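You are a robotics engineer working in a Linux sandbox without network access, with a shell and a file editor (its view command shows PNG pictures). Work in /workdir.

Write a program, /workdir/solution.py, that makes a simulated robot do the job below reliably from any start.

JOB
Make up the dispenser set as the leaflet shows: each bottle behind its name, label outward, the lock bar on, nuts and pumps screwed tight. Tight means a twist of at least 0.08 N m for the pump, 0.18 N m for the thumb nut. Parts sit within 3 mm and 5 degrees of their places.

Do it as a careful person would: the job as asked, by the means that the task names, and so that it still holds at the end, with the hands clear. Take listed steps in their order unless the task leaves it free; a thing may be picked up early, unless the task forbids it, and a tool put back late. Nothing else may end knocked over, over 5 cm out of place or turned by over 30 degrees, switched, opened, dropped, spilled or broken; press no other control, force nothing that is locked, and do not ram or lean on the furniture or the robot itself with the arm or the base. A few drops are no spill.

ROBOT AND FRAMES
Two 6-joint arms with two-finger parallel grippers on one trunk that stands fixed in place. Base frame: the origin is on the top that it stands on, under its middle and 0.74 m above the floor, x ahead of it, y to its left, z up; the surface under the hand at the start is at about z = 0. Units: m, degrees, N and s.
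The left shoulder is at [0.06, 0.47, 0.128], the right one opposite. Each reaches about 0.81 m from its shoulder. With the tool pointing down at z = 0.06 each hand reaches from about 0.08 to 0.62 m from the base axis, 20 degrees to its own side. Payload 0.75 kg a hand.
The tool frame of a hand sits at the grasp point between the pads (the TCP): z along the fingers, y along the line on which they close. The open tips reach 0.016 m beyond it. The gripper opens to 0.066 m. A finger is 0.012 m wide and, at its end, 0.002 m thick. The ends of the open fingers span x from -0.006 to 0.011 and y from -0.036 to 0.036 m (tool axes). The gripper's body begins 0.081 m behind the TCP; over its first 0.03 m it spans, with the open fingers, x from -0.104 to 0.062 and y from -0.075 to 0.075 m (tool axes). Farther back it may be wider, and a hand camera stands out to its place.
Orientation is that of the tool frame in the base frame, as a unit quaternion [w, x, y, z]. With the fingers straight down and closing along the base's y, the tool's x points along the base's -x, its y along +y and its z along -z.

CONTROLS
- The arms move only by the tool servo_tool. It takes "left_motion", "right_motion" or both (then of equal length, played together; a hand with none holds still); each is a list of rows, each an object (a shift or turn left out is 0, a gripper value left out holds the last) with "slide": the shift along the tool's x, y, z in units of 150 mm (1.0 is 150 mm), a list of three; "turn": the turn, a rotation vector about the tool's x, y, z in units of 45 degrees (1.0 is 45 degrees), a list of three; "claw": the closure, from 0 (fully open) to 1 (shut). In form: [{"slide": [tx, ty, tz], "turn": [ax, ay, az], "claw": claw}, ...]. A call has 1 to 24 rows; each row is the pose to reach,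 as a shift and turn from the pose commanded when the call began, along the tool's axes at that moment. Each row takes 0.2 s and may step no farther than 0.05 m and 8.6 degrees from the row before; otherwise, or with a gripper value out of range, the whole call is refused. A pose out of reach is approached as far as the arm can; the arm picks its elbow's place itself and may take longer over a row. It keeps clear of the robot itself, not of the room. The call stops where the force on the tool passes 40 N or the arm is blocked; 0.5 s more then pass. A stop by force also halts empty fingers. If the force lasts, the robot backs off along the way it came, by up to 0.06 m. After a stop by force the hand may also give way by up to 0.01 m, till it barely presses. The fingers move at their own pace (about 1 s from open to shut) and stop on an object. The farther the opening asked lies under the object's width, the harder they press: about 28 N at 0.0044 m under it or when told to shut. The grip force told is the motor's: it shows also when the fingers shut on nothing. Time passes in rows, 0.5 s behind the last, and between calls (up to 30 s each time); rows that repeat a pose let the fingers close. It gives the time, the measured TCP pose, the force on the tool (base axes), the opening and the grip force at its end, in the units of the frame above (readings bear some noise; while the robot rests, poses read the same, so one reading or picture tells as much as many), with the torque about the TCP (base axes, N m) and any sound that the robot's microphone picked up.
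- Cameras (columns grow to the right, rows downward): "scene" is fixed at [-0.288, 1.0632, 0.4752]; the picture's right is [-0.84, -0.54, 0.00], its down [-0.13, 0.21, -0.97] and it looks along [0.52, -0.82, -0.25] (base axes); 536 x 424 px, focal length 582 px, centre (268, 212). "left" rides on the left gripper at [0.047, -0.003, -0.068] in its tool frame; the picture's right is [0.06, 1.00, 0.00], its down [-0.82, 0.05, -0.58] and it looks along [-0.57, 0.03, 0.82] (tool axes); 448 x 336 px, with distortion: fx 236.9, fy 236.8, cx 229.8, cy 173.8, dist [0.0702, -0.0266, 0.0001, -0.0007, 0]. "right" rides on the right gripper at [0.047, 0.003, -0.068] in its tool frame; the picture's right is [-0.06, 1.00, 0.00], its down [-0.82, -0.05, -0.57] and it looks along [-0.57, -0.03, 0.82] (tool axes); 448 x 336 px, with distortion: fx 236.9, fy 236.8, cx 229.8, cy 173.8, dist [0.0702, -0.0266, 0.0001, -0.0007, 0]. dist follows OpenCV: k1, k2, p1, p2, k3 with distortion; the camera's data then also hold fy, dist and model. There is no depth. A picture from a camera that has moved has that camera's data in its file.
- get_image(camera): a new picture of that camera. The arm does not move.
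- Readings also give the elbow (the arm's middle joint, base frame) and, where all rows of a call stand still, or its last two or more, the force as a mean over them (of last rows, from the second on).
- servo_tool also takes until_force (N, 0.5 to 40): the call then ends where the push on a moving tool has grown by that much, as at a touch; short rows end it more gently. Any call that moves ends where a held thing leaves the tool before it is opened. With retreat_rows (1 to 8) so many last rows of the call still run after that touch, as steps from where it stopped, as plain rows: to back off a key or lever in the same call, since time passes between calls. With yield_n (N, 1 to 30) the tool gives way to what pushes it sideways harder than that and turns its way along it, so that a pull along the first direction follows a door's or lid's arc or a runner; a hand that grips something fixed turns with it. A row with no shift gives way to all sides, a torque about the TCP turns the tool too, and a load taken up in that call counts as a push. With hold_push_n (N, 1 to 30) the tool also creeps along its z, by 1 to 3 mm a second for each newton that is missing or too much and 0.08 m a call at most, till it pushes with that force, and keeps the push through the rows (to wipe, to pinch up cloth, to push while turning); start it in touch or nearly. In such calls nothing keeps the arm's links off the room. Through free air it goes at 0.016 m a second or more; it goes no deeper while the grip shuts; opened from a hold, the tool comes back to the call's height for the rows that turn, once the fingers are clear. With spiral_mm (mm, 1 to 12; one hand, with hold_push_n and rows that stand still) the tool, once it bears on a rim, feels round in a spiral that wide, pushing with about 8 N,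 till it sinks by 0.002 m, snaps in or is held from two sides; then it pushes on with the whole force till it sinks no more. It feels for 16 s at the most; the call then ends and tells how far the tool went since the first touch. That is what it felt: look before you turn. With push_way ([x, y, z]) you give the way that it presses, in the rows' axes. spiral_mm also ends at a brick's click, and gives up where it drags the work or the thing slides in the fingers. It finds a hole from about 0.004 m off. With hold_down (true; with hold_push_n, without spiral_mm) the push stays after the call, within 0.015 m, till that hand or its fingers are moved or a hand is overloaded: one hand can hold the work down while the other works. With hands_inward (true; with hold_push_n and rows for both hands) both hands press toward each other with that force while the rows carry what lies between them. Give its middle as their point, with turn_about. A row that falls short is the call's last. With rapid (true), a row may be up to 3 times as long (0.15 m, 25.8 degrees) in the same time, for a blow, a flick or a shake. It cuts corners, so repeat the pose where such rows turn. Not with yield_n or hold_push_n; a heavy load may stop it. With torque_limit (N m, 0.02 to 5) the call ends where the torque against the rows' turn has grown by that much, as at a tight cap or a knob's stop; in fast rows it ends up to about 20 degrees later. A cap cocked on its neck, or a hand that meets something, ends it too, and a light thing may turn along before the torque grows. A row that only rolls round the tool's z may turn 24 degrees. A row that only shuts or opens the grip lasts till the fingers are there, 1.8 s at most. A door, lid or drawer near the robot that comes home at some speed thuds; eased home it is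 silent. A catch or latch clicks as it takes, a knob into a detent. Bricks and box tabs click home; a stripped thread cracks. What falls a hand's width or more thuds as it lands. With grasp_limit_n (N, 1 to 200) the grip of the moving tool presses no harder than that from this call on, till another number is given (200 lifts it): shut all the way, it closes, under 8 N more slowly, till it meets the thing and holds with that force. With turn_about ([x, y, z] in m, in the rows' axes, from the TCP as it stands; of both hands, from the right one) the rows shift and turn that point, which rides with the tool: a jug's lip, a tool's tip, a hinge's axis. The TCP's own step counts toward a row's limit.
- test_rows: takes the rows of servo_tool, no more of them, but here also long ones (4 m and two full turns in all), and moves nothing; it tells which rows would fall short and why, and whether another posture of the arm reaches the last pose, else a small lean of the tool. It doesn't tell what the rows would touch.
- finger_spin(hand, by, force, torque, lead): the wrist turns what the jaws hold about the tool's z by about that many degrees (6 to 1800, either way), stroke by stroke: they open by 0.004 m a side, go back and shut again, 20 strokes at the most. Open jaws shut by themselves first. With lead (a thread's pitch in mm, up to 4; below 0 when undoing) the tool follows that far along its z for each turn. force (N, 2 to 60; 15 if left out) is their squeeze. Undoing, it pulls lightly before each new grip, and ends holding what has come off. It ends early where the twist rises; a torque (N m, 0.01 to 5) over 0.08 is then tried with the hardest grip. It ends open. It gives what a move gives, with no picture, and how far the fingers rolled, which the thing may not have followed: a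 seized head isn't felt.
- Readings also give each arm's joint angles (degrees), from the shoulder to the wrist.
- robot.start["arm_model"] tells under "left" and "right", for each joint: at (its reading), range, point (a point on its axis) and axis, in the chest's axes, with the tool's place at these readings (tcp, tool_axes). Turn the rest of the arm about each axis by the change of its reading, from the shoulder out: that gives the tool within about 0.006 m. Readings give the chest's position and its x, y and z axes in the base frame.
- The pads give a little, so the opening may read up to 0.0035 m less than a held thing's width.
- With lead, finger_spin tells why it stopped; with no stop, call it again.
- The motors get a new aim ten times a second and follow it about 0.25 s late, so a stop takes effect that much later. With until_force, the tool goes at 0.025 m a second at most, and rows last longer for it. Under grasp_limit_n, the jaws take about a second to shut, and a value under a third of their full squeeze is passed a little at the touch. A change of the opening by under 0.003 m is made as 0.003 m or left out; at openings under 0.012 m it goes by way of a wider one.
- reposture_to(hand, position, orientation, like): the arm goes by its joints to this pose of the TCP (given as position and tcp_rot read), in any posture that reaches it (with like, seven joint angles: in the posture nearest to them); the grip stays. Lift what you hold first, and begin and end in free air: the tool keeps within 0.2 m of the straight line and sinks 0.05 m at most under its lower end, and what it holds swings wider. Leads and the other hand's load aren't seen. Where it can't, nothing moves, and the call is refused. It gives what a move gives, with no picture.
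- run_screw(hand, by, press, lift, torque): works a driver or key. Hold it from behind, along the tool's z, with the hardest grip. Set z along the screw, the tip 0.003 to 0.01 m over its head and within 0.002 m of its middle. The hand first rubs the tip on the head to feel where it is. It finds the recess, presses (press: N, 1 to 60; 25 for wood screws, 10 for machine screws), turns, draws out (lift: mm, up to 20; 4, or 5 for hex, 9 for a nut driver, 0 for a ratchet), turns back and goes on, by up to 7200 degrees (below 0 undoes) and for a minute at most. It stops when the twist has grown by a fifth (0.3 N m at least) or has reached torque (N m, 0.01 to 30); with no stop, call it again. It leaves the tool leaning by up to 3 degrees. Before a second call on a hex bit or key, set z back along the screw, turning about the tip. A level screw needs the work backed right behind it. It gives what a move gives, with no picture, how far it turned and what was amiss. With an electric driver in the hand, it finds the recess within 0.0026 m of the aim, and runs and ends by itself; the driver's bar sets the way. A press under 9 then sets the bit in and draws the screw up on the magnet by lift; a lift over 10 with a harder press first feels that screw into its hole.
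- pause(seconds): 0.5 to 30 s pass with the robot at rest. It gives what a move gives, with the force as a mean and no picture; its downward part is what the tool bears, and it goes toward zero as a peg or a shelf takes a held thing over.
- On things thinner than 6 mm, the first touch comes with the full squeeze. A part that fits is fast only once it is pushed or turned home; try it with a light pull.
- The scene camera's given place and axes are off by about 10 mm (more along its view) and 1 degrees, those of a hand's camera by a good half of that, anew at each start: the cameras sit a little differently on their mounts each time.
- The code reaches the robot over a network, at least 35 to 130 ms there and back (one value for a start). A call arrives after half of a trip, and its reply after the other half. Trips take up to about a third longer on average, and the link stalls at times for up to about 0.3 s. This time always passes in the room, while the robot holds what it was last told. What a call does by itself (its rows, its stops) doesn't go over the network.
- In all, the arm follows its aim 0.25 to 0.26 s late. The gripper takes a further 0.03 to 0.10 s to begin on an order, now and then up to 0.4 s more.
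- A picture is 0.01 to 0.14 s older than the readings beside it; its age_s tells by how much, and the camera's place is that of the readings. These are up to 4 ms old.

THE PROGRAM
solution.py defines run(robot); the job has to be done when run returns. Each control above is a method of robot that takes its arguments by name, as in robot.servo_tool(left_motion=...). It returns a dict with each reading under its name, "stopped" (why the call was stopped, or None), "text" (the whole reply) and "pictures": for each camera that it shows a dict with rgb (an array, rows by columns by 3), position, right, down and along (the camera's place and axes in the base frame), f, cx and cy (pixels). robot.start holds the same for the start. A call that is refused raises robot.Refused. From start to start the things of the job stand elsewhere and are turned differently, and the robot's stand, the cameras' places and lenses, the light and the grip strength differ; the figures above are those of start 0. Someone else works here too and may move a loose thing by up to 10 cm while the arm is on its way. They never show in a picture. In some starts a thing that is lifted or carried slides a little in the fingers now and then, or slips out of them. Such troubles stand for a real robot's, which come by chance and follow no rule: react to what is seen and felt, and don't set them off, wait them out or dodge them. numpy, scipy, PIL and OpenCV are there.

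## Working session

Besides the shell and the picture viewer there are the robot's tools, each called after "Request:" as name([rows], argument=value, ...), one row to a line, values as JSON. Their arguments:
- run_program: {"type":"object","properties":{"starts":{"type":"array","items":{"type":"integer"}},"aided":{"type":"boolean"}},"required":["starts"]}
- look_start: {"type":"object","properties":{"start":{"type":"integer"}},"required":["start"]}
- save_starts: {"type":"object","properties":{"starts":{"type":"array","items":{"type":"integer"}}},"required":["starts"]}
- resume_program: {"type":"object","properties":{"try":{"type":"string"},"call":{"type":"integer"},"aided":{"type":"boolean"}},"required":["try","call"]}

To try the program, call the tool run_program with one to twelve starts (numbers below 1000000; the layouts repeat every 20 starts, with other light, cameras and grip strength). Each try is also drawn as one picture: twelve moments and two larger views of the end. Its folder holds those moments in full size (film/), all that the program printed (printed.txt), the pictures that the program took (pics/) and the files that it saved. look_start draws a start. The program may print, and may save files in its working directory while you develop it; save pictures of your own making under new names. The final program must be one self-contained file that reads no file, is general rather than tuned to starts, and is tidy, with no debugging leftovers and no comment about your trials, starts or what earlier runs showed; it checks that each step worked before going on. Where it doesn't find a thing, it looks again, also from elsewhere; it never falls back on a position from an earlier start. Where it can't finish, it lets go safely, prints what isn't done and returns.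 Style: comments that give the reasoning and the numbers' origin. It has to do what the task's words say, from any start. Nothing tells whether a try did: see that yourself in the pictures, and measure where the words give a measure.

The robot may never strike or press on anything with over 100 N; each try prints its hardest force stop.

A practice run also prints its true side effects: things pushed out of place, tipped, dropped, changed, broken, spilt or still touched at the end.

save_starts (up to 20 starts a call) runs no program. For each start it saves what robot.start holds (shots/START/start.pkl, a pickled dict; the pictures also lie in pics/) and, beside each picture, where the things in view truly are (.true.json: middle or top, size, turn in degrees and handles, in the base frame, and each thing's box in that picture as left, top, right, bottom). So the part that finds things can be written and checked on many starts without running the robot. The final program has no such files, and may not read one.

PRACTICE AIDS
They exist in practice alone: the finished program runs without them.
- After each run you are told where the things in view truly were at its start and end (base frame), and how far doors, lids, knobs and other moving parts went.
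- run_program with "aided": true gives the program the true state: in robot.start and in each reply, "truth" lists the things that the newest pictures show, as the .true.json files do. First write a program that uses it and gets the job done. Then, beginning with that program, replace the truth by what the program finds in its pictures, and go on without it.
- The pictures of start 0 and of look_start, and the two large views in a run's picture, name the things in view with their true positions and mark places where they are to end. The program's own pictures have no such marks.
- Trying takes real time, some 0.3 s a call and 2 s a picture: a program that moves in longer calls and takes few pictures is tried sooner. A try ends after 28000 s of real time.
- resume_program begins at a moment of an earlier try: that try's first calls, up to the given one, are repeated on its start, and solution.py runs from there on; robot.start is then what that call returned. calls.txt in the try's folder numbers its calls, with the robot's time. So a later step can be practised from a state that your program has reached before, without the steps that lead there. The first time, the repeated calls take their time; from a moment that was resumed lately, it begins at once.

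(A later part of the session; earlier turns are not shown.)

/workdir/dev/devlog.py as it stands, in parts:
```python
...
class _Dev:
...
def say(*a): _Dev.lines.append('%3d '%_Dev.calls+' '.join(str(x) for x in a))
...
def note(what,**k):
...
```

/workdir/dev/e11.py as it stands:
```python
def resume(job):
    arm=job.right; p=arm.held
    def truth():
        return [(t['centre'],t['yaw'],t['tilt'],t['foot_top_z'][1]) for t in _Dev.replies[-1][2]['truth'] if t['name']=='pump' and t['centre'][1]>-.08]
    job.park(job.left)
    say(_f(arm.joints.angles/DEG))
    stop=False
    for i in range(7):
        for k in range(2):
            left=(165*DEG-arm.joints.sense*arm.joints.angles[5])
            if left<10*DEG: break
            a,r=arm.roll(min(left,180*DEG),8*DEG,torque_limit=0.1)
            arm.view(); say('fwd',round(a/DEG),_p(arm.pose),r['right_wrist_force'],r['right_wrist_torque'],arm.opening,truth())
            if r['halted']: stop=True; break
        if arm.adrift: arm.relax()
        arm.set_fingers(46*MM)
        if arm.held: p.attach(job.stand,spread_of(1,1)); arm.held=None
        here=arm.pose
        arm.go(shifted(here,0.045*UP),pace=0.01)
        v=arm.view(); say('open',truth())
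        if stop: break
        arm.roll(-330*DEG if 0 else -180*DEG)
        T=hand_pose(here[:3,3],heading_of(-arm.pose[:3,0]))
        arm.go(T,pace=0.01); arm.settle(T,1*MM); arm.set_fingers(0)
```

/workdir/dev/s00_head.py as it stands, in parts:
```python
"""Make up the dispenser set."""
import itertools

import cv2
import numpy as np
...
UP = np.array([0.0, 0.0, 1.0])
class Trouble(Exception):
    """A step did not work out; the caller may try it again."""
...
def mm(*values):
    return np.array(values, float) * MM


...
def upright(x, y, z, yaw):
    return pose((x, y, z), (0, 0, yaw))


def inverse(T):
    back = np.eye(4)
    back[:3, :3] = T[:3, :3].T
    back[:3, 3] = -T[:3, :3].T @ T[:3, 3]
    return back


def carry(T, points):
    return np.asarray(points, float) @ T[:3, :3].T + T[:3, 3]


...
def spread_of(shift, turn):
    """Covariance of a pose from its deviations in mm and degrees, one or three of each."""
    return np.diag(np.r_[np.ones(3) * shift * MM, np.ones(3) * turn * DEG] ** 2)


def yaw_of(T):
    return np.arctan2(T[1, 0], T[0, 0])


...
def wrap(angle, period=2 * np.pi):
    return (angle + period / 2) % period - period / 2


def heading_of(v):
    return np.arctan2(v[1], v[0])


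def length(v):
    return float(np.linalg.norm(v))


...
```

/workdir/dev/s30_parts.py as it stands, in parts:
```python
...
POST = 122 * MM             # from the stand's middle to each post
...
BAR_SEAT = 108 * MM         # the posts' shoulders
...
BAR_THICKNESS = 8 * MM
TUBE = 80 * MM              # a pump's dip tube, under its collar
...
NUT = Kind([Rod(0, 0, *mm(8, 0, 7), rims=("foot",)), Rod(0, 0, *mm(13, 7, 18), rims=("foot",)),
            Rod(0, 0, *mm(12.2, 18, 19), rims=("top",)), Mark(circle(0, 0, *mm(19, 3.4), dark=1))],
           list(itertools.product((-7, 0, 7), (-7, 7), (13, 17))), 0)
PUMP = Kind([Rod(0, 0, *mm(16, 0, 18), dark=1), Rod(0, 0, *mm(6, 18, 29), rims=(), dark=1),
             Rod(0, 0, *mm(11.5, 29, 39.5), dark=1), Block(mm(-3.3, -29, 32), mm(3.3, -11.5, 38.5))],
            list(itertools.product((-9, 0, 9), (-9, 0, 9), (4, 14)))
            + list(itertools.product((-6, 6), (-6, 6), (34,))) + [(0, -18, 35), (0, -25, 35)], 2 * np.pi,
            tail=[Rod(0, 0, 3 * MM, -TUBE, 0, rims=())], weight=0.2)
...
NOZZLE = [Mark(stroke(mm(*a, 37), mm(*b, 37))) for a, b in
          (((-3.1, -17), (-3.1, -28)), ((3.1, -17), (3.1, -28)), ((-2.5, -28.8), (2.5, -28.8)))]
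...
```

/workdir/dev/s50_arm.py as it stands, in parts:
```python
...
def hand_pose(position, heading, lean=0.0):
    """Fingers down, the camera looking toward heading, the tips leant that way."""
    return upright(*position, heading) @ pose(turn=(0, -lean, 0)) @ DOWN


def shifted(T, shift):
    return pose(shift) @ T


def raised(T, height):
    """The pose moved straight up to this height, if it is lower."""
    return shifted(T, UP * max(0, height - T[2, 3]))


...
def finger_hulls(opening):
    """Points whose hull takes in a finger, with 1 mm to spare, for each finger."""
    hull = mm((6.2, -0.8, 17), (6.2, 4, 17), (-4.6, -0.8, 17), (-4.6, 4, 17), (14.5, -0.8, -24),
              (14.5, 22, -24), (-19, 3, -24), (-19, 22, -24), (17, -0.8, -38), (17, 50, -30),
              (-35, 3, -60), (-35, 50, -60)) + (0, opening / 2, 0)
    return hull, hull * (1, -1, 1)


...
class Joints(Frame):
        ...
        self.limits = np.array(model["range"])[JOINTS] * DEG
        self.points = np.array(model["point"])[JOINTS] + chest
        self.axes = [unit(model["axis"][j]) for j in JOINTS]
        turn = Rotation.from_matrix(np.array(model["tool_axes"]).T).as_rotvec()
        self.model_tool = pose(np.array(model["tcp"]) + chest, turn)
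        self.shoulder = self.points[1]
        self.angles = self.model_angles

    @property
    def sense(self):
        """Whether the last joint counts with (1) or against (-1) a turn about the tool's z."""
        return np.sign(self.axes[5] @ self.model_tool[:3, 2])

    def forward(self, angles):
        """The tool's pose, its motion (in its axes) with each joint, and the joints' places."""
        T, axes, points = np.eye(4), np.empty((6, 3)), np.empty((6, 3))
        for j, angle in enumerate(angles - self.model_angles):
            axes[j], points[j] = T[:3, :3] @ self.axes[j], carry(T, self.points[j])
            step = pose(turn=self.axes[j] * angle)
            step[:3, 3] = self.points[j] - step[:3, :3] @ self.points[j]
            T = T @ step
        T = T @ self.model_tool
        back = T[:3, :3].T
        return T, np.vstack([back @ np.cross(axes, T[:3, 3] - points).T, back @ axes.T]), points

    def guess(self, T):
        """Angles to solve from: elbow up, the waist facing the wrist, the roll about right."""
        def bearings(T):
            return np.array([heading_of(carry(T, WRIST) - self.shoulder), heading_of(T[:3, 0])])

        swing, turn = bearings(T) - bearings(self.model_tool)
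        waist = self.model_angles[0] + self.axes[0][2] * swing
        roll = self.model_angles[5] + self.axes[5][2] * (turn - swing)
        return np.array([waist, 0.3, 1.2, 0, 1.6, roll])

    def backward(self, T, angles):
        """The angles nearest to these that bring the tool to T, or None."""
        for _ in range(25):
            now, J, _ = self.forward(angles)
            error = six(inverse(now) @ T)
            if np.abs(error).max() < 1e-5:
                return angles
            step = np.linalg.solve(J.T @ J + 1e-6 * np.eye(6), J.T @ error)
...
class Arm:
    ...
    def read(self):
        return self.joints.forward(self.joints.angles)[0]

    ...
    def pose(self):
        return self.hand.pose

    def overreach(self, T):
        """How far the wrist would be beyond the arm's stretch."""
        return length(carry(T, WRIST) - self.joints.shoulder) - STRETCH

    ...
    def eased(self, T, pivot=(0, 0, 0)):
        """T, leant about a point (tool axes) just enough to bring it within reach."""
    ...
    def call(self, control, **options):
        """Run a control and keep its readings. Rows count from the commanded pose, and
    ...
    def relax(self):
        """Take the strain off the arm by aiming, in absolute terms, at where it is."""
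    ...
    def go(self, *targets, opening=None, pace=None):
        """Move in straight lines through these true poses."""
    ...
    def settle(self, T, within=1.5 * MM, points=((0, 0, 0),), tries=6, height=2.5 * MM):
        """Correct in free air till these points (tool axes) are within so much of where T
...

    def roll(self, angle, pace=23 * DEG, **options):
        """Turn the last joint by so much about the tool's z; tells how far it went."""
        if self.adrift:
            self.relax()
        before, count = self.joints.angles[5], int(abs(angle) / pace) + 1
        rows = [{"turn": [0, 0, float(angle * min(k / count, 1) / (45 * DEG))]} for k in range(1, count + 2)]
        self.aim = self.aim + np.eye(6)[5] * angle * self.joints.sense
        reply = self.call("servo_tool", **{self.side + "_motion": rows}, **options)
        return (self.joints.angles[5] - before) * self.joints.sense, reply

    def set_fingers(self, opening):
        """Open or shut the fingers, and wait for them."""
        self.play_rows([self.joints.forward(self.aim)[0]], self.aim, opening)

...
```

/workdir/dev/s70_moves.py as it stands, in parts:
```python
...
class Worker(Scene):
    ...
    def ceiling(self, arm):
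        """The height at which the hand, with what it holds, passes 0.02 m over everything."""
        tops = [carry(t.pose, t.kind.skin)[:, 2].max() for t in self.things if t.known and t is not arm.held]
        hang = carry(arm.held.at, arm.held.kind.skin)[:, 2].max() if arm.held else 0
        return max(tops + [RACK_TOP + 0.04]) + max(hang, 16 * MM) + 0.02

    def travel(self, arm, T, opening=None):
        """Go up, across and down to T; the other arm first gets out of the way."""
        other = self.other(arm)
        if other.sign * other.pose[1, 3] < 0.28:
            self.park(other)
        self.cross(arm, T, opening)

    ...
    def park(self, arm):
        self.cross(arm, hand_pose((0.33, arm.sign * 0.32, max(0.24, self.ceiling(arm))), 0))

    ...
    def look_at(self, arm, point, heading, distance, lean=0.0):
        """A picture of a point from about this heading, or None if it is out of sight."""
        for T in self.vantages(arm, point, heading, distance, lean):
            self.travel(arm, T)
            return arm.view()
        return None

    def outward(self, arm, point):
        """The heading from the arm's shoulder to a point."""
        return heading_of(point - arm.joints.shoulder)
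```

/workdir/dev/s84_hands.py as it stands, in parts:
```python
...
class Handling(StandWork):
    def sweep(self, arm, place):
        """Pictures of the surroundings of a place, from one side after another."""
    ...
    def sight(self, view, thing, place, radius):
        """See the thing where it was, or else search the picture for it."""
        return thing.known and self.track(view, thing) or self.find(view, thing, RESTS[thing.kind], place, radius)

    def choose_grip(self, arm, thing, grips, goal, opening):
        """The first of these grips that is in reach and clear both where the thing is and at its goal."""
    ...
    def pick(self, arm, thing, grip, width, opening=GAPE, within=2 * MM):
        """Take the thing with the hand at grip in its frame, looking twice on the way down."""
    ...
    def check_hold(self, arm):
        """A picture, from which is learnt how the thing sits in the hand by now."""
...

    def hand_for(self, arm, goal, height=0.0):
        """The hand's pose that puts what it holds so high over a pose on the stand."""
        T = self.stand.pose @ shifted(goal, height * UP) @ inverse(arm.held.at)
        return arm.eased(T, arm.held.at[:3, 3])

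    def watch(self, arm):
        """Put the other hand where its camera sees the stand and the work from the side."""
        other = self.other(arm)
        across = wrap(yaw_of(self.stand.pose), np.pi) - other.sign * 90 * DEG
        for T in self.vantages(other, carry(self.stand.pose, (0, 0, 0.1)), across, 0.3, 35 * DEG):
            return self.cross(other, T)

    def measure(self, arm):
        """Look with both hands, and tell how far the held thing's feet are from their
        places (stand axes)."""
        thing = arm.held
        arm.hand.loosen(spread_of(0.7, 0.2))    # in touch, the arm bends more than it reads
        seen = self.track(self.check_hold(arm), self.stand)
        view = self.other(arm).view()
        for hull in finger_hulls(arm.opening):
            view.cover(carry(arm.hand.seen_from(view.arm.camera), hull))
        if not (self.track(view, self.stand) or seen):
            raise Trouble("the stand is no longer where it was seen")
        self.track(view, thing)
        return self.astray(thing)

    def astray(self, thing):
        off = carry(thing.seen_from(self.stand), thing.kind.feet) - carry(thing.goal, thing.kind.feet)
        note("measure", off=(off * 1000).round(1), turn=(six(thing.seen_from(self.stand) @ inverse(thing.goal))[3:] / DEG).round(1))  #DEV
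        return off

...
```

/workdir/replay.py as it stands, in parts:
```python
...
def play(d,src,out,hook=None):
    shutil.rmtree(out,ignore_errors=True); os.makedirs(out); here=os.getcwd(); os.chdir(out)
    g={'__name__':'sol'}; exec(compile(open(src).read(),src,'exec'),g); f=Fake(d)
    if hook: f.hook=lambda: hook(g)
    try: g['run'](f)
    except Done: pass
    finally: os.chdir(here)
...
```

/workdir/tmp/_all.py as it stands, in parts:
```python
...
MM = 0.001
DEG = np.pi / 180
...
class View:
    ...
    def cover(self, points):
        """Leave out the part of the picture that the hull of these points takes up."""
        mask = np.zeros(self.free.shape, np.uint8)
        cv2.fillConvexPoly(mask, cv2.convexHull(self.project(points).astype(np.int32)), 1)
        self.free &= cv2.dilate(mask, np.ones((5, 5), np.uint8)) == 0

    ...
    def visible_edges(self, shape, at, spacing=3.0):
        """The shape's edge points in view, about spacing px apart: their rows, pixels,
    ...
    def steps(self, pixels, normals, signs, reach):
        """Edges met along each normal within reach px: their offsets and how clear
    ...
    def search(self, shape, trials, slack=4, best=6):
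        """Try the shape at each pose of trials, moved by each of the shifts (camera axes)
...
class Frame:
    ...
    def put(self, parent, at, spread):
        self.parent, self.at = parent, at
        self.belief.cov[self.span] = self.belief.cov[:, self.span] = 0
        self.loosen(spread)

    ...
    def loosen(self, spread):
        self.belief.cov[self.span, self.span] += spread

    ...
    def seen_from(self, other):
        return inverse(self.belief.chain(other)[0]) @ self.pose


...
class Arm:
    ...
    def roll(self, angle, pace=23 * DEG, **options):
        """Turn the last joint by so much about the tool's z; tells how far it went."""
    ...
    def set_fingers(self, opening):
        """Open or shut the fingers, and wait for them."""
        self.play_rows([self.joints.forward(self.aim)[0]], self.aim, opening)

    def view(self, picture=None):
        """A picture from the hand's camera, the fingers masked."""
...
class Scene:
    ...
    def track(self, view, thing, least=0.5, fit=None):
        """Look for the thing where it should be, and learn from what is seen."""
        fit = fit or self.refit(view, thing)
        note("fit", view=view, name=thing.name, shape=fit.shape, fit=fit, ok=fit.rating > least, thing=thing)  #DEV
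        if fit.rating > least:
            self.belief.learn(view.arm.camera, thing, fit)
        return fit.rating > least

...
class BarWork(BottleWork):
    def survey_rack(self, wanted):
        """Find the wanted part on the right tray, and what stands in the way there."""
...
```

Request:
resume_program(try="035_start9", call=234, aided=true)

```text
start 9: the program crashed; ended at 358 s after 16 calls; force stops 0; side effects: none; picture: runs/037_start9/film.png
truly, at the start (base frame, m): dispenser stand middle [0.37, 0.033, 0.064], turned -177.0 degrees; shampoo bottle middle [0.343, 0.361, 0.068], turned -100.0 degrees; conditioner bottle middle [0.441, 0.343, 0.068], turned -100.0 degrees; body wash bottle middle [0.244, 0.379, 0.068], turned -100.0 degrees; lock bar middle [0.375, -0.118, 0.024], turned -6.0 degrees; pump middle [0.275, -0.198, 0.074], turned -96.0 degrees; pump middle [0.347, -0.188, 0.074], turned -63.0 degrees; pump middle [0.444, -0.215, 0.074], turned -96.0 degrees; thumb nut middle [0.377, 0.268, 0.016], turned -10.0 degrees; blue bottle tray middle [0.337, 0.326, 0.007], turned -100.0 degrees; blue pump tray middle [0.371, -0.162, 0.047], turned -96.0 degrees; dispenser leaflet middle [0.689, -0.02, 0.133], turned -88.0 degrees
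truly, at the end (base frame, m): dispenser stand middle [0.222, -0.002, 0.064], turned -169.0 degrees; shampoo bottle middle [0.287, 0.01, 0.074], turned -169.0 degrees; conditioner bottle middle [0.222, -0.003, 0.074], turned -169.0 degrees; body wash bottle middle [0.157, -0.015, 0.074], turned -170.0 degrees; lock bar middle [0.223, -0.001, 0.112], turned 11.0 degrees; pump middle [0.275, -0.198, 0.074], turned -96.0 degrees; pump middle [0.288, 0.016, 0.103], turned 170.0 degrees; pump middle [0.444, -0.215, 0.074], turned -96.0 degrees; thumb nut middle [0.279, 0.286, 0.016], turned -10.0 degrees; thumb nut middle [0.377, 0.268, 0.016], turned -10.0 degrees; blue bottle tray middle [0.337, 0.326, 0.007], turned -100.0 degrees; blue pump tray middle [0.371, -0.162, 0.047], turned -96.0 degrees; dispenser leaflet middle [0.689, -0.02, 0.133], turned -88.0 degrees
Traceback (most recent call last):
  File "solution.py", line 1770, in run
    try: _run(_Recorder(robot))
         ~~~~^^^^^^^^^^^^^^^^^^
  File "solution.py", line 1710, in run
    resume(job)
    ~~~~~~^^^^^
  File "solution.py", line 1695, in resume
    arm.go(shifted(here,0.045*UP),pace=0.01)
    ~~~~~~^^^^^^^^^^^^^^^^^^^^^^^^^^^^^^^^^^
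  File "solution.py", line 928, in go
    raise Trouble(f"the {self.side} hand cannot reach {T[:3, 3].round(3)}")
<run_path>.Trouble: the right hand cannot reach [0.287 0.015 0.199]
```

```bash
cd /workdir; d=$(ls -d runs/* | tail -1); grep -v "reposture\| go \|stand r\|hold \|measure" $d/dev.txt | head -24 | cut -c1-230
```

```text
235 [64.0 38.1 47.6 2.8 93.9 -37.8]
236 CALL servo_tool {'torque_limit': 0.1} t 337.1 
237 fwd 179 [286.2 10.5 149.7] yaw 101.6 tilt 0.5 [-0.6, -1.3, -4.6] [-0.03, -0.04, 0.07] 0.0307 [([0.289, 0.005, 0.107], 11.0, 1, 0.168)]
238 CALL servo_tool {'torque_limit': 0.1} t 338.6 
239 fwd 24 [286.2 11.0 150.0] yaw 78.0 tilt 0.5 [-3.2, -7.6, -6.6] [0.09, -0.2, 0.05] 0.0307 [([0.287, 0.005, 0.107], -12.0, 1, 0.168)]
242 open [([0.285, 0.004, 0.105], -12.0, 0, 0.165)]
248 CALL servo_tool {'torque_limit': 0.1} t 356.7 
249 fwd 179 [286.0 12.1 154.8] yaw 78.9 tilt 1.3 [-0.8, -5.2, 1.7] [-0.07, -0.05, 0.08] 0.0309 [([0.289, 0.02, 0.104], 169.0, 2, 0.165)]
250 unreachable {'T': '[286.9 14.8 199.4] yaw 78.4 tilt 0.5'}
250 Traceback (most recent call last):
  File "solution.py", line 1770, in run
    try: _run(_Recorder(robot))
         ~~~~^^^^^^^^^^^^^^^^^^
  File "solution.py", line 1710, in run
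    resume(job)
    ~~~~~~^^^^^
  File "solution.py", line 1695, in resume
    arm.go(shifted(here,0.045*UP),pace=0.01)
    ~~~~~~^^^^^^^^^^^^^^^^^^^^^^^^^^^^^^^^^^
  File "solution.py", line 928, in go
    raise Trouble(f"the {self.side} hand cannot reach {T[:3, 3].round(3)}")
<run_path>.Trouble: the right hand cannot reach [0.287 0.015 0.199]

250 left zeros [1.8 0.2 -0.1 -4.3 -0.5 4.6] mount [5.3 -3.5 1.6] sag [0.0 -0.0 -0.0 -0.0 0.0 -0.0]
```

```bash
cd /workdir; sed -i 's/arm.go(shifted(here,0.045\*UP),pace=0.01)/arm.go(arm.eased(shifted(here,0.04*UP)),pace=0.01)/; s/T=hand_pose(here\[:3,3\],/T=hand_pose(carry(job.stand.pose,p.goal[:3,3]*(1,1,0)+(0,0,0.148-0.002*i)),/' dev/e11.py; python3 build.py dev/e11.py 035_start9 234 2>&1 | tail -1
```

```text
1780 lines
```

Request:
resume_program(try="035_start9", call=234, aided=true)

```text
start 9: the program ran to its end; ended at 395 s after 43 calls; force stops 0; side effects: none; picture: runs/038_start9/film.png
truly, at the start (base frame, m): dispenser stand middle [0.37, 0.033, 0.064], turned -177.0 degrees; shampoo bottle middle [0.343, 0.361, 0.068], turned -100.0 degrees; conditioner bottle middle [0.441, 0.343, 0.068], turned -100.0 degrees; body wash bottle middle [0.244, 0.379, 0.068], turned -100.0 degrees; lock bar middle [0.375, -0.118, 0.024], turned -6.0 degrees; pump middle [0.275, -0.198, 0.074], turned -96.0 degrees; pump middle [0.347, -0.188, 0.074], turned -63.0 degrees; pump middle [0.444, -0.215, 0.074], turned -96.0 degrees; thumb nut middle [0.377, 0.268, 0.016], turned -10.0 degrees; blue bottle tray middle [0.337, 0.326, 0.007], turned -100.0 degrees; blue pump tray middle [0.371, -0.162, 0.047], turned -96.0 degrees; dispenser leaflet middle [0.689, -0.02, 0.133], turned -88.0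 degrees
truly, at the end (base frame, m): dispenser stand middle [0.222, -0.002, 0.064], turned -169.0 degrees; shampoo bottle middle [0.288, 0.011, 0.074], turned -169.0 degrees; conditioner bottle middle [0.222, -0.003, 0.074], turned -169.0 degrees; body wash bottle middle [0.157, -0.015, 0.074], turned -170.0 degrees; lock bar middle [0.223, -0.002, 0.112], turned 11.0 degrees; pump middle [0.275, -0.198, 0.074], turned -96.0 degrees; pump middle [0.288, 0.017, 0.1], turned 178.0 degrees; pump middle [0.444, -0.215, 0.074], turned -96.0 degrees; thumb nut middle [0.279, 0.286, 0.016], turned -10.0 degrees; thumb nut middle [0.377, 0.268, 0.016], turned -10.0 degrees; blue bottle tray middle [0.337, 0.326, 0.007], turned -100.0 degrees; blue pump tray middle [0.371, -0.162, 0.047], turned -96.0 degrees; dispenser leaflet middle [0.689, -0.02, 0.133], turned -88.0 degrees
```

```bash
cd /workdir; d=$(ls -d runs/* | tail -1); grep -v "reposture\| go \|stand r\|hold \|measure" $d/dev.txt | head -20 | cut -c1-230
```

```text
235 [64.0 38.1 47.6 2.8 93.9 -37.8]
236 CALL servo_tool {'torque_limit': 0.1} t 337.4 
237 fwd 180 [285.9 10.9 149.0] yaw 101.4 tilt 0.5 [0.9, 2.4, -2.7] [-0.08, 0.03, 0.09] 0.0307 [([0.289, 0.005, 0.106], 11.0, 1, 0.167)]
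238 CALL servo_tool {'torque_limit': 0.1} t 338.9 
239 fwd 23 [285.7 10.7 148.9] yaw 78.5 tilt 0.6 [-2.6, -5.6, -6.6] [0.14, -0.21, 0.1] 0.0307 [([0.286, 0.005, 0.107], -12.0, 1, 0.167)]
242 open [([0.286, 0.004, 0.104], -11.0, 0, 0.164)]
249 CALL servo_tool {'torque_limit': 0.1} t 355.1 
250 fwd 179 [284.8 11.7 148.1] yaw 78.5 tilt 1.0 [2.2, 2.2, -0.6] [0.0, -0.27, 0.08] 0.0307 [([0.288, 0.019, 0.104], 170.0, 2, 0.165)]
253 open [([0.288, 0.017, 0.102], 169.0, 0, 0.162)]
261 CALL servo_tool {'torque_limit': 0.1} t 372.4 
262 fwd 180 [285.4 11.5 146.8] yaw 78.5 tilt 0.9 [4.7, 9.7, 4.5] [-0.16, 0.03, 0.08] 0.0309 [([0.286, 0.006, 0.102], -11.0, 1, 0.162)]
265 open [([0.286, 0.004, 0.101], -11.0, 0, 0.161)]
273 fwd 171 [284.5 11.7 145.0] yaw 87.0 tilt 0.8 [-3.7, -6.4, 1.1] [0.14, -0.12, -0.12] 0.0307 [([0.287, 0.018, 0.102], 178.0, 1, 0.162)]
277 open [([0.288, 0.017, 0.1], 178.0, 0, 0.16)]
277 left zeros [1.8 0.2 -0.1 -4.3 -0.5 4.6] mount [5.3 -3.5 1.6] sag [0.0 -0.0 -0.0 -0.0 0.0 -0.0]
277 right zeros [0.8 0.2 -0.3 -2.5 0.3 1.5] mount [5.1 4.1 -6.3] sag [0.0 -1.6 -0.5 -0.1 0.1 0.1]
277 stand [221.6 -1.7 0.7] yaw -169.6 tilt 0.1
277 shampoo bottle [286.5 10.2 12.9] yaw -169.6 tilt 0.1
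277 conditioner bottle [221.5 -1.7 12.7] yaw -169.6 tilt 0.1
277 body wash bottle [156.6 -13.6 12.6] yaw -169.6 tilt 0.1
```

```bash
cd /workdir; grep -n "^27[0-3]" runs/038_start9/calls.txt; cat > dev/e12.py <<'E'
def resume(job):
    arm=job.right
    def truth():
        return [(t['yaw'],t['foot_top_z'][1]) for t in _Dev.replies[-1][2]['truth'] if t['name']=='pump' and t['centre'][1]>-.08]+[t['yaw'] for t in _Dev.replies[-1][2]['truth'] if 'shampoo' in t['name']]
    def step(d,tag):
        a,r=arm.roll(d*DEG,8*DEG)
        v=arm.view()
        say(tag,round(a/DEG,1),'J6',round(arm.joints.angles[5]/DEG,1),r['right_wrist_torque'][2],arm.opening,truth(),[k for k in r if not k.startswith(('left','right','chest','time','text','pic','stopped','halted'))])
    step(145,'run')
    for i in range(8): step(3,'tight')
    arm.set_fingers(46*MM); step(-2,'free'); step(-20,'free'); arm.set_fingers(0)
    for i in range(9): step(3,'tight')
E
python3 build.py dev/e12.py 038_start9 271 2>&1 | tail -1
```

```text
270:270 382.3 s servo_tool
271:271 383.8 s servo_tool
272:272 391.4 s servo_tool
273:273 391.5 s get_image
1768 lines
```

Request:
resume_program(try="038_start9", call=271, aided=true)

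```text
start 9: the program ran to its end; ended at 412 s after 42 calls; force stops 0; side effects: soap pump1 is still touched; picture: runs/039_start9/film.png
truly, at the start (base frame, m): dispenser stand middle [0.37, 0.033, 0.064], turned -177.0 degrees; shampoo bottle middle [0.343, 0.361, 0.068], turned -100.0 degrees; conditioner bottle middle [0.441, 0.343, 0.068], turned -100.0 degrees; body wash bottle middle [0.244, 0.379, 0.068], turned -100.0 degrees; lock bar middle [0.375, -0.118, 0.024], turned -6.0 degrees; pump middle [0.275, -0.198, 0.074], turned -96.0 degrees; pump middle [0.347, -0.188, 0.074], turned -63.0 degrees; pump middle [0.444, -0.215, 0.074], turned -96.0 degrees; thumb nut middle [0.377, 0.268, 0.016], turned -10.0 degrees; blue bottle tray middle [0.337, 0.326, 0.007], turned -100.0 degrees; blue pump tray middle [0.371, -0.162, 0.047], turned -96.0 degrees; dispenser leaflet middle [0.689, -0.02, 0.133], turned -88.0 degrees
truly, at the end (base frame, m): dispenser stand middle [0.222, -0.002, 0.064], turned -169.0 degrees; shampoo bottle middle [0.287, 0.01, 0.074], turned -171.0 degrees; conditioner bottle middle [0.222, -0.003, 0.074], turned -169.0 degrees; body wash bottle middle [0.157, -0.015, 0.074], turned -170.0 degrees; lock bar middle [0.222, -0.002, 0.112], turned 11.0 degrees; pump middle [0.275, -0.198, 0.074], turned -96.0 degrees; pump middle [0.288, 0.016, 0.1], turned 171.0 degrees; pump middle [0.444, -0.215, 0.074], turned -96.0 degrees; thumb nut middle [0.279, 0.286, 0.016], turned -10.0 degrees; thumb nut middle [0.377, 0.268, 0.016], turned -10.0 degrees; blue bottle tray middle [0.337, 0.326, 0.007], turned -100.0 degrees; blue pump tray middle [0.371, -0.162, 0.047], turned -96.0 degrees; dispenser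 leaflet middle [0.689, -0.02, 0.133], turned -88.0 degrees
```

```bash
cd /workdir; d=$(ls -d runs/* | tail -1); grep -v "reposture\| go \|stand r\|hold \|measure" $d/dev.txt | head -21 | cut -c1-230
```

```text
273 run 145.0 J6 130.1 0.07 0.0307 [(-155.0, 0.163), -169.0] ['truth']
275 tight 2.7 J6 132.9 0.06 0.0307 [(-158.0, 0.163), -170.0] ['truth']
277 tight 2.6 J6 135.7 0.06 0.0307 [(-161.0, 0.163), -170.0] ['truth']
279 tight 3.2 J6 139.0 0.1 0.0307 [(-164.0, 0.164), -171.0] ['truth']
281 tight 2.8 J6 141.9 0.11 0.0307 [(-167.0, 0.164), -171.0] ['truth']
283 tight 3.0 J6 145.0 0.14 0.0307 [(-170.0, 0.164), -171.0] ['truth']
285 tight 2.4 J6 147.5 0.17 0.0307 [(-173.0, 0.164), -171.0] ['truth']
287 tight 3.2 J6 150.9 0.18 0.0307 [(-176.0, 0.163), -171.0] ['truth']
289 tight 2.6 J6 153.5 0.2 0.0307 [(-179.0, 0.163), -171.0] ['truth']
292 free -1.5 J6 152.8 -0.03 0.0458 [(-178.0, 0.16), -170.0] ['truth']
294 free -20.1 J6 132.7 -0.09 0.0458 [(-178.0, 0.16), -170.0] ['truth']
297 tight 2.5 J6 134.9 0.17 0.0307 [(180.0, 0.16), -171.0] ['truth']
299 tight 2.8 J6 137.8 0.21 0.0307 [(177.0, 0.16), -171.0] ['truth']
301 tight 2.8 J6 140.7 0.19 0.0307 [(174.0, 0.16), -171.0] ['truth']
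303 tight 2.8 J6 143.7 0.32 0.0307 [(171.0, 0.16), -171.0] ['truth']
305 tight 2.9 J6 146.6 0.29 0.0304 [(171.0, 0.16), -171.0] ['truth']
307 tight 2.9 J6 149.5 0.43 0.0304 [(171.0, 0.16), -171.0] ['truth']
309 tight 2.7 J6 152.2 0.5 0.0304 [(171.0, 0.16), -171.0] ['truth']
311 tight 2.7 J6 155.0 0.53 0.0304 [(171.0, 0.16), -171.0] ['truth']
313 tight 2.9 J6 158.1 0.49 0.0307 [(171.0, 0.16), -171.0] ['truth']
313 left zeros [1.8 0.2 -0.1 -4.3 -0.5 4.6] mount [5.3 -3.5 1.6] sag [0.0 -0.0 -0.0 -0.0 0.0 -0.0]
```

```bash
cd /workdir; python3 - <<'E'
s=open('dev/s00_head.py').read()
s=s.replace("import itertools\n","import itertools\nimport re\n")
open('dev/s00_head.py','w').write(s)

s=open('dev/s50_arm.py').read()
a=s.index('    def roll('); b=s.index('    def set_fingers')
s=s[:a]+'''    @property
    def rolled(self):
        """The last joint's angle, counted the way that a screw is done up."""
        return self.joints.sense * self.joints.angles[5]

    def roll(self, angle, pace=23 * DEG, press=0.0, **options):
        """Turn the last joint by so much, the hand first aiming deeper by press."""
        if self.adrift:
            self.relax()
        count = min(int(abs(angle) / pace) + 1, 22)
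        rows = [{"slide": [0, 0, press / 0.15], "turn": [0, 0, float(angle * min(k / count, 1) / (45 * DEG))]}
                for k in range(0 if press else 1, count + 2)]
        self.aim = self.joints.backward(self.joints.forward(self.aim)[0] @ pose((0, 0, press)), self.aim)
        self.aim[5] += self.joints.sense * angle
        return self.call("servo_tool", **{self.side + "_motion": rows}, **options)

    def roll_range(self):
        """Between which angles the hand can roll where it is; the mast may be in the way."""
        ends = []
        for end in (-168 * DEG, 168 * DEG):
            turns = np.linspace(0, end - self.rolled, 25)
            rows = [{"turn": [0, 0, float(turn / (45 * DEG))]} for turn in turns[1:]]
            short = re.search(r"rows? (\\d+)", self.robot.test_rows(**{self.side + "_motion": rows})["text"])
            ends.append(self.rolled + turns[max(int(short[1]) - 3, 0) if short else -1])
        return ends

'''+s[b:]
open('dev/s50_arm.py','w').write(s)

s=open('dev/s84_hands.py').read()
s=s.replace('''    def hand_for(self, arm, goal, height=0.0):
        """The hand's pose that puts what it holds so high over a pose on the stand."""
        T = self.stand.pose @ shifted(goal, height * UP) @ inverse(arm.held.at)
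        return arm.eased(T, arm.held.at[:3, 3])
''','''    def hand_for(self, arm, goal, height=0.0, pivot=(0, 0, 0)):
        """The hand's pose that puts what it holds so high over a pose on the stand. If the
        hand has to lean for its reach, it does so about a pivot on the thing."""
        T = self.stand.pose @ shifted(goal, height * UP) @ inverse(arm.held.at)
        return arm.eased(T, carry(arm.held.at, pivot))
''')
a=s.index('    def measure('); b=s.index('    def astray')
s=s[:a]+'''    def track_work(self, view):
        """Look for the stand. Once the bar is on, that hides it and stands in for it."""
        marks = [self.stand] + [self.bar] * (self.bar.parent is self.stand)
        return any([self.track(view, mark) for mark in marks])

    def measure(self, arm):
        """Look, with the other hand too if it is watching, and tell how far the held thing's
        feet are from their places (stand axes)."""
        thing, other = arm.held, self.other(arm)
        arm.hand.loosen(spread_of(0.7, 0.2))    # in touch, the arm bends more than it reads
        seen = self.track_work(self.check_hold(arm))
        if not other.parked:
            view = other.view()
            for hull in finger_hulls(arm.opening):
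                view.cover(carry(arm.hand.seen_from(other.camera), hull))
            seen |= self.track_work(view)
            self.track(view, thing)
        if not seen:
            raise Trouble("the stand is no longer where it was seen")
        return self.astray(thing)

'''+s[b:]
open('dev/s84_hands.py','w').write(s)

s=open('dev/s50_arm.py').read()
s=s.replace('''    def overreach(self, T):''','''    @property
    def parked(self):
        """Whether the hand is far enough to its own side to leave the stand to the other."""
        return self.sign * self.pose[1, 3] > 0.28

    def overreach(self, T):''')
open('dev/s50_arm.py','w').write(s)
s=open('dev/s70_moves.py').read()
s=s.replace('''        other = self.other(arm)
        if other.sign * other.pose[1, 3] < 0.28:
            self.park(other)
''','''        if not self.other(arm).parked:
            self.park(self.other(arm))
''')
open('dev/s70_moves.py','w').write(s)
E
cat > dev/s90_nuts.py <<'E'


# ---------------------------------------------------------------- nuts and pumps

class Thread:
    """How a part screws on. It rests at rim over its place when it misses the thread's
    end, and at start when it has dropped onto the thread."""

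    def __init__(self, lead, start, rim, tight, width, lift):
        self.lead, self.start, self.rim, self.width = mm(lead, start, rim, width)
        self.tight = tight              # N m
        self.lift = lift * MM           # how far the open fingers rise before they turn back
        self.opening = self.width + 14 * MM


THREADS = {NUT: Thread(lead=1, start=6, rim=12, tight=0.18, width=26, lift=0),
           PUMP: Thread(lead=4, start=8.5, rim=14.5, tight=0.08, width=32, lift=38)}
PUMP_SEAT = 120.5 * MM
ROUND_GRIP = mm(0, 0, 23)       # on the roll's axis, the tips 7 mm over the part's foot


class ScrewWork(BarWork):
    def hang_on(self, arm):
        """Drop the held part onto its thread. There is under 1 mm of play, less than
        the arm can aim, so where the part lands on the rim it feels its way round."""
        thing, thread = arm.held, THREADS[arm.held.kind]
        for _ in range(4):
            arm.go(self.hand_for(arm, thing.goal, thread.rim + 15 * MM), pace=0.005)
            self.measure(arm)
            arm.settle(self.hand_for(arm, thing.goal, thread.rim + 9 * MM), 1 * MM, [thing.at[:3, 3]], 4)
            arm.go(self.hand_for(arm, thing.goal, thread.start - 2 * MM), pace=0.002)
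            off = self.measure(arm)[0]
            if off[2] > thread.start + 2 * MM and length(off[:2]) < 5 * MM:
                arm.call("servo_tool", **{arm.side + "_motion": [{}] * 4}, hold_push_n=5, spiral_mm=4)
                off = self.measure(arm)[0]
            if off[2] < thread.start + 3.5 * MM and length(off[:2]) < 4.5 * MM:
                return
            arm.relax()
            arm.go(shifted(arm.pose, 0.012 * UP), pace=0.003)
        raise Trouble(f"the {thing.name} does not go onto its thread")

    def round_grip(self, arm, thing, rolled):
        """The upright pose on the part's axis in which the last joint has this angle."""
        heading = heading_of(-arm.pose[:3, 0]) - (rolled - arm.rolled)
        return hand_pose(thing.pose[:3, 3] + ROUND_GRIP, heading)

    def regrip(self, arm, thing, rolled):
        """Turn the open hand back to this angle, centre it on the part by eye, and shut it."""
        thread = THREADS[thing.kind]
        if thread.lift:
            arm.go(arm.eased(shifted(arm.pose, thread.lift * UP)), pace=0.012)
        arm.roll(rolled - arm.rolled)
        arm.hand.loosen(spread_of(1, 0.2))
        view = arm.view()
        if not self.track_work(view) | self.track(view, thing):
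            raise Trouble(f"the {thing.name} is no longer where it was seen")
        self.astray(thing)  #DEV
        T = self.round_grip(arm, thing, rolled)
        if thread.lift:
            arm.go(T, pace=0.008)
        arm.settle(T, 1.2 * MM, tries=4)
        arm.set_fingers(0)
        note("gripped", opening=arm.opening, squeeze=arm.squeeze)  #DEV
        if not thread.width - 4.5 * MM < arm.opening < thread.width + 2 * MM:
            raise Trouble(f"the fingers missed the {thing.name}")

    def screw(self, arm, thing):
        """Run the part down its thread stroke by stroke, and tighten it."""
        thread = THREADS[thing.kind]
        arm.relax()
        arm.set_fingers(thread.opening)
        thing.put(self.stand, upright(*thing.goal[:2, 3], thing.goal[2, 3] + thread.start,
                                      yaw_of(thing.seen_from(self.stand))), spread_of((1, 1, 0.7), (0.7, 0.7, 2)))
        arm.held = None
        low, high = arm.roll_range()
        note("range", low=low / DEG, high=high / DEG)  #DEV
        total = 0
        for _ in range(14):
            first = low
            if thread.lift:     # the nozzle has to lie between the fingers, one way or the other
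                aligned = arm.rolled + heading_of(-arm.pose[:3, 0]) - heading_of(thing.pose[:3, 1])
                first = low + (aligned - low) % np.pi
            self.regrip(arm, thing, first)
            before, stroke = arm.rolled, min(high - arm.rolled, np.pi if thread.lift else 2 * np.pi)
            reply = arm.roll(stroke, 9 * DEG, thread.lead * stroke / (2 * np.pi) + 1 * MM, torque_limit=thread.tight)
            note("stroke", by=(arm.rolled - before) / DEG, torque=reply[arm.side + "_wrist_torque"][2], opening=arm.opening)  #DEV
            if reply["stopped"]:
                for _ in range(8):
                    r = arm.roll(3 * DEG)
                    note("twist", by=(arm.rolled - before) / DEG, torque=r[arm.side + "_wrist_torque"][2], opening=arm.opening)  #DEV
            turn = arm.rolled - before
            total += turn
            arm.set_fingers(thread.opening)
            thing.turn(-turn)
            thing.at[2, 3] -= thread.lead * turn / (2 * np.pi)
            thing.loosen(spread_of((0.3, 0.3, 0.5), (0.1, 0.1, 2)))
            if reply["stopped"]:
                break
        note("screwed", total=total / DEG)  #DEV
        arm.go(arm.eased(raised(arm.pose, self.ceiling(arm))), pace=0.015)
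        view = arm.view()
        self.track_work(view)
        self.track(view, thing)
        self.astray(thing)

    def locate_nut(self, nut):
        place = nut.middle if nut.known else np.array([0.36, 0.28, 0])
        for view in self.sweep(self.left, place):
            for other in self.nuts:
                if other is not nut and not other.known:
                    self.sight(view, other, place, 0.2)
            if self.sight(view, nut, place, 0.2):
                return
        raise Trouble("a thumb nut was not found")

    def set_nut(self, nut, end):
        arm = self.left
        self.locate_nut(nut)
        nut.turn(self.outward(arm, nut.middle) - yaw_of(nut.pose))
        across = wrap(yaw_of(self.stand.pose), np.pi) - 90 * DEG
        nut.goal = upright(end, 0, BAR_SEAT + BAR_THICKNESS, across - yaw_of(self.stand.pose))
        self.pick(arm, nut, hand_pose(ROUND_GRIP, 0), 26 * MM, 44 * MM, 1.2 * MM)
        arm.go(shifted(arm.pose, 0.03 * UP))
        self.check_hold(arm)
        self.travel(arm, self.hand_for(arm, nut.goal, 0.04))
        self.measure(arm)
        self.hang_on(arm)
        self.screw(arm, nut)

    def find_nozzle(self, view, pump):
        """Turn the pump's frame to where the picture shows all three edges of its nozzle."""
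        def clearness(at):
            edges = [view.visible_edges(edge, at, 1.5)[1:] for edge in NOZZLE]
            return np.prod([view.steps(*edge, 2)[1].max(1).mean() if len(edge[0]) > 2 else 0 for edge in edges])

        turns = np.arange(0, 360, 4) * DEG
        scores = np.array([clearness(pump.seen_from(view.arm.camera) @ upright(0, 0, 0, turn)) for turn in turns])
        best = turns[scores.argmax()]
        rival = scores[np.abs(wrap(turns - best)) > 20 * DEG].max()
        note("nozzle", turn=best / DEG, best=float(scores.max()), other=float(rival))  #DEV
        pump.turn(best)
        pump.loosen(spread_of(0, (0, 0, 4)))
        return scores.max() > max(0.6, 1.15 * rival)

    def locate_pump(self, pump):
        """Look straight down on the pump, which shows where its nozzle points."""
        for heading in (0, 90, -60):
            if not pump.known:
                self.survey_rack(pump)
            view = self.look_at(self.right, carry(pump.pose, mm(0, 0, 30)), heading * DEG, 0.14, -10 * DEG)
            pump.loosen(spread_of((3, 3, 1), (0.5, 0.5, 3)))
            if view and self.sight(view, pump, pump.middle, 0.12) and self.find_nozzle(view, pump):
                self.track(view, pump)
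                return
        raise Trouble("a pump was not found")

    def feed_tube(self, arm):
        """Lower the held pump's tube through the neck, whose bore leaves it 5 mm of play."""
        pump, rim = arm.held, THREADS[PUMP].rim

        def at(height):     # of the collar over the neck
            return self.hand_for(arm, pump.goal, rim + height, (0, 0, -min(height, TUBE)))

        self.travel(arm, at(TUBE + 0.02))
        for _ in range(3):
            self.measure(arm)
            arm.settle(at(TUBE + 0.011), 1.5 * MM, [carry(pump.at, (0, 0, -TUBE))])
            self.measure(arm)
            off = carry(pump.seen_from(self.stand), (0, 0, -TUBE)) - pump.goal[:3, 3]
            if length(off[:2]) < 2.5 * MM:
                return arm.go(at(TUBE), at(0.06), at(0.04), pace=0.005)
        raise Trouble("the pump's tube cannot be brought over the neck")

    def set_pump(self, pump, bottle):
        arm = self.right
        self.locate_pump(pump)
        pump.goal = upright(bottle.goal[0, 3], 0, PUMP_SEAT, ENGAGE)
        grips = [hand_pose(ROUND_GRIP, h * DEG) for h in (90, -90)]
        grips.sort(key=lambda grip: (self.stand.pose @ pump.goal @ grip)[1, 0])
        self.pick(arm, pump, self.choose_grip(arm, pump, grips, self.stand.pose @ pump.goal, 46 * MM), 32 * MM, 46 * MM, 1.2 * MM)
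        arm.go(arm.eased(shifted(arm.pose, (TUBE + 0.01) * UP), carry(pump.at, (0, 0, -TUBE))), pace=0.012)
        self.check_hold(arm)
        self.feed_tube(arm)
        self.hang_on(arm)
        self.screw(arm, pump)


ENGAGE = 18 * DEG
E
cat > dev/e13.py <<'E'
def resume(job):
    job.bar.put(job.stand,job.bar.goal,spread_of((.4,.4,.2),(.1,.05,.15)))
    for b in job.bottles: b.put(job.stand,b.goal,spread_of((.5,.5,.2),(.3,.3,1)))
    for n,e in zip(job.nuts,(-POST,POST)): job.set_nut(n,e)
    for p,b in zip(job.pumps,job.bottles): job.set_pump(p,b)
    job.park(job.right)
E
python3 build.py dev/e13.py 023_start3 203 2>&1 | tail -1
```

```text
1943 lines
```

Request:
resume_program(try="023_start3", call=203)

```text
start 3: the program crashed; ended at 367 s after 42 calls; force stops 0; side effects: none; picture: runs/040_start3/film.png
truly, at the start (base frame, m): dispenser stand middle [0.352, 0.051, 0.064], turned -176.0 degrees; shampoo bottle middle [0.349, 0.391, 0.068], turned -72.0 degrees; conditioner bottle middle [0.444, 0.422, 0.068], turned -72.0 degrees; body wash bottle middle [0.254, 0.36, 0.068], turned -72.0 degrees; lock bar middle [0.386, -0.247, 0.024], turned -1.0 degrees; pump middle [0.292, -0.335, 0.074], turned -91.0 degrees; pump middle [0.377, -0.337, 0.074], turned -91.0 degrees; pump middle [0.454, -0.315, 0.074], turned -114.0 degrees; thumb nut middle [0.328, 0.295, 0.016], turned 18.0 degrees; thumb nut middle [0.423, 0.326, 0.016], turned 18.0 degrees; blue pump tray middle [0.385, -0.292, 0.047], turned -91.0 degrees; blue bottle tray middle [0.36, 0.358, 0.007], turned -72.0 degrees; dispenser leaflet middle [0.685, 0.013, 0.133], turned -99.0 degrees
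truly, at the end (base frame, m): dispenser stand middle [0.208, -0.006, 0.064], turned -169.0 degrees; shampoo bottle middle [0.273, 0.006, 0.074], turned -171.0 degrees; conditioner bottle middle [0.208, -0.006, 0.074], turned -169.0 degrees; body wash bottle middle [0.144, -0.018, 0.074], turned -169.0 degrees; lock bar middle [0.207, -0.006, 0.112], turned 11.0 degrees; pump middle [0.292, -0.335, 0.074], turned -91.0 degrees; pump middle [0.377, -0.337, 0.074], turned -91.0 degrees; pump middle [0.454, -0.315, 0.074], turned -114.0 degrees; thumb nut middle [0.341, -0.075, 0.013], turned 10.0 degrees; thumb nut middle [0.423, 0.326, 0.016], turned 18.0 degrees; blue pump tray middle [0.385, -0.292, 0.047], turned -91.0 degrees; dispenser leaflet middle [0.685, 0.013, 0.133], turned -99.0 degrees; blue bottle tray middle [0.36, 0.358, 0.007], turned -72.0 degrees
Traceback (most recent call last):
  File "solution.py", line 1933, in run
    try: _run(_Recorder(robot))
         ~~~~^^^^^^^^^^^^^^^^^^
  File "solution.py", line 1873, in run
    resume(job)
    ~~~~~~^^^^^
  File "solution.py", line 1861, in resume
    for n,e in zip(job.nuts,(-POST,POST)): job.set_nut(n,e)
                                           ~~~~~~~~~~~^^^^^
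  File "solution.py", line 1797, in set_nut
    self.screw(arm, nut)
    ~~~~~~~~~~^^^^^^^^^^
  File "solution.py", line 1752, in screw
    self.regrip(arm, thing, first)
    ~~~~~~~~~~~^^^^^^^^^^^^^^^^^^^
  File "solution.py", line 1730, in regrip
    arm.settle(T, 1.2 * MM, tries=4)
    ~~~~~~~~~~^^^^^^^^^^^^^^^^^^^^^^
  File "solution.py", line 961, in settle
    self.go(T)
    ~~~~~~~^^^
  File "solution.py", line 934, in go
    raise Trouble(f"the {self.side} hand cannot reach {T[:3, 3].round(3)}")
<run_path>.Trouble: the left hand cannot reach [0.332 0.013 0.145]
```

```bash
cd /workdir; d=$(ls -d runs/* | tail -1); grep "stroke\|twist\|screwed\|range\|nozzle\|spiral\|Trouble\|Error\|gripped\|measure\|^... real" $d/dev.txt | head -120 | cut -c1-150
```

```text
216 gripped {'opening': 0.025, 'squeeze': 21.2}
220 measure {'off': [[-2.6, -4.0, 31.8]], 'turn': [-0.4, 0.1, 0.2]}
222 measure {'off': [[-2.6, -2.1, 18.8]], 'turn': [-0.5, -0.0, 0.3]}
225 measure {'off': [[-3.1, -0.1, 14.2]], 'turn': [-1.7, 0.0, 0.6]}
226 CALL servo_tool {'hold_push_n': 5, 'spiral_mm': 4} t 345.9 the left tool went since the first touch: [-0.0005, -0.0043, -0.0056] | stopped in row 
227 measure {'off': [[-2.1, 1.4, 12.5]], 'turn': [-21.6, -0.8, 0.8]}
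231 measure {'off': [[0.7, -3.2, 15.4]], 'turn': [-7.2, -0.4, -0.4]}
237 measure {'off': [[-0.9, 2.1, 13.1]], 'turn': [-7.6, 0.6, 0.0]}
238 CALL servo_tool {'hold_push_n': 5, 'spiral_mm': 4} t 362.4 the left tool went since the first touch: [0.0013, -0.004, -0.0076] | stopped in row 4 
239 measure {'off': [[-2.3, 0.0, 0.4]], 'turn': [-6.4, 1.0, -0.5]}
243 range {'low': -168.0, 'high': 168.0}
245 measure {'off': [[-0.0, 0.0, 6.0]], 'turn': [0.0, -0.0, -0.1]}
    raise Trouble(f"the {self.side} hand cannot reach {T[:3, 3].round(3)}")
<run_path>.Trouble: the left hand cannot reach [0.332 0.013 0.145]
245 real 43 cpu 6
```

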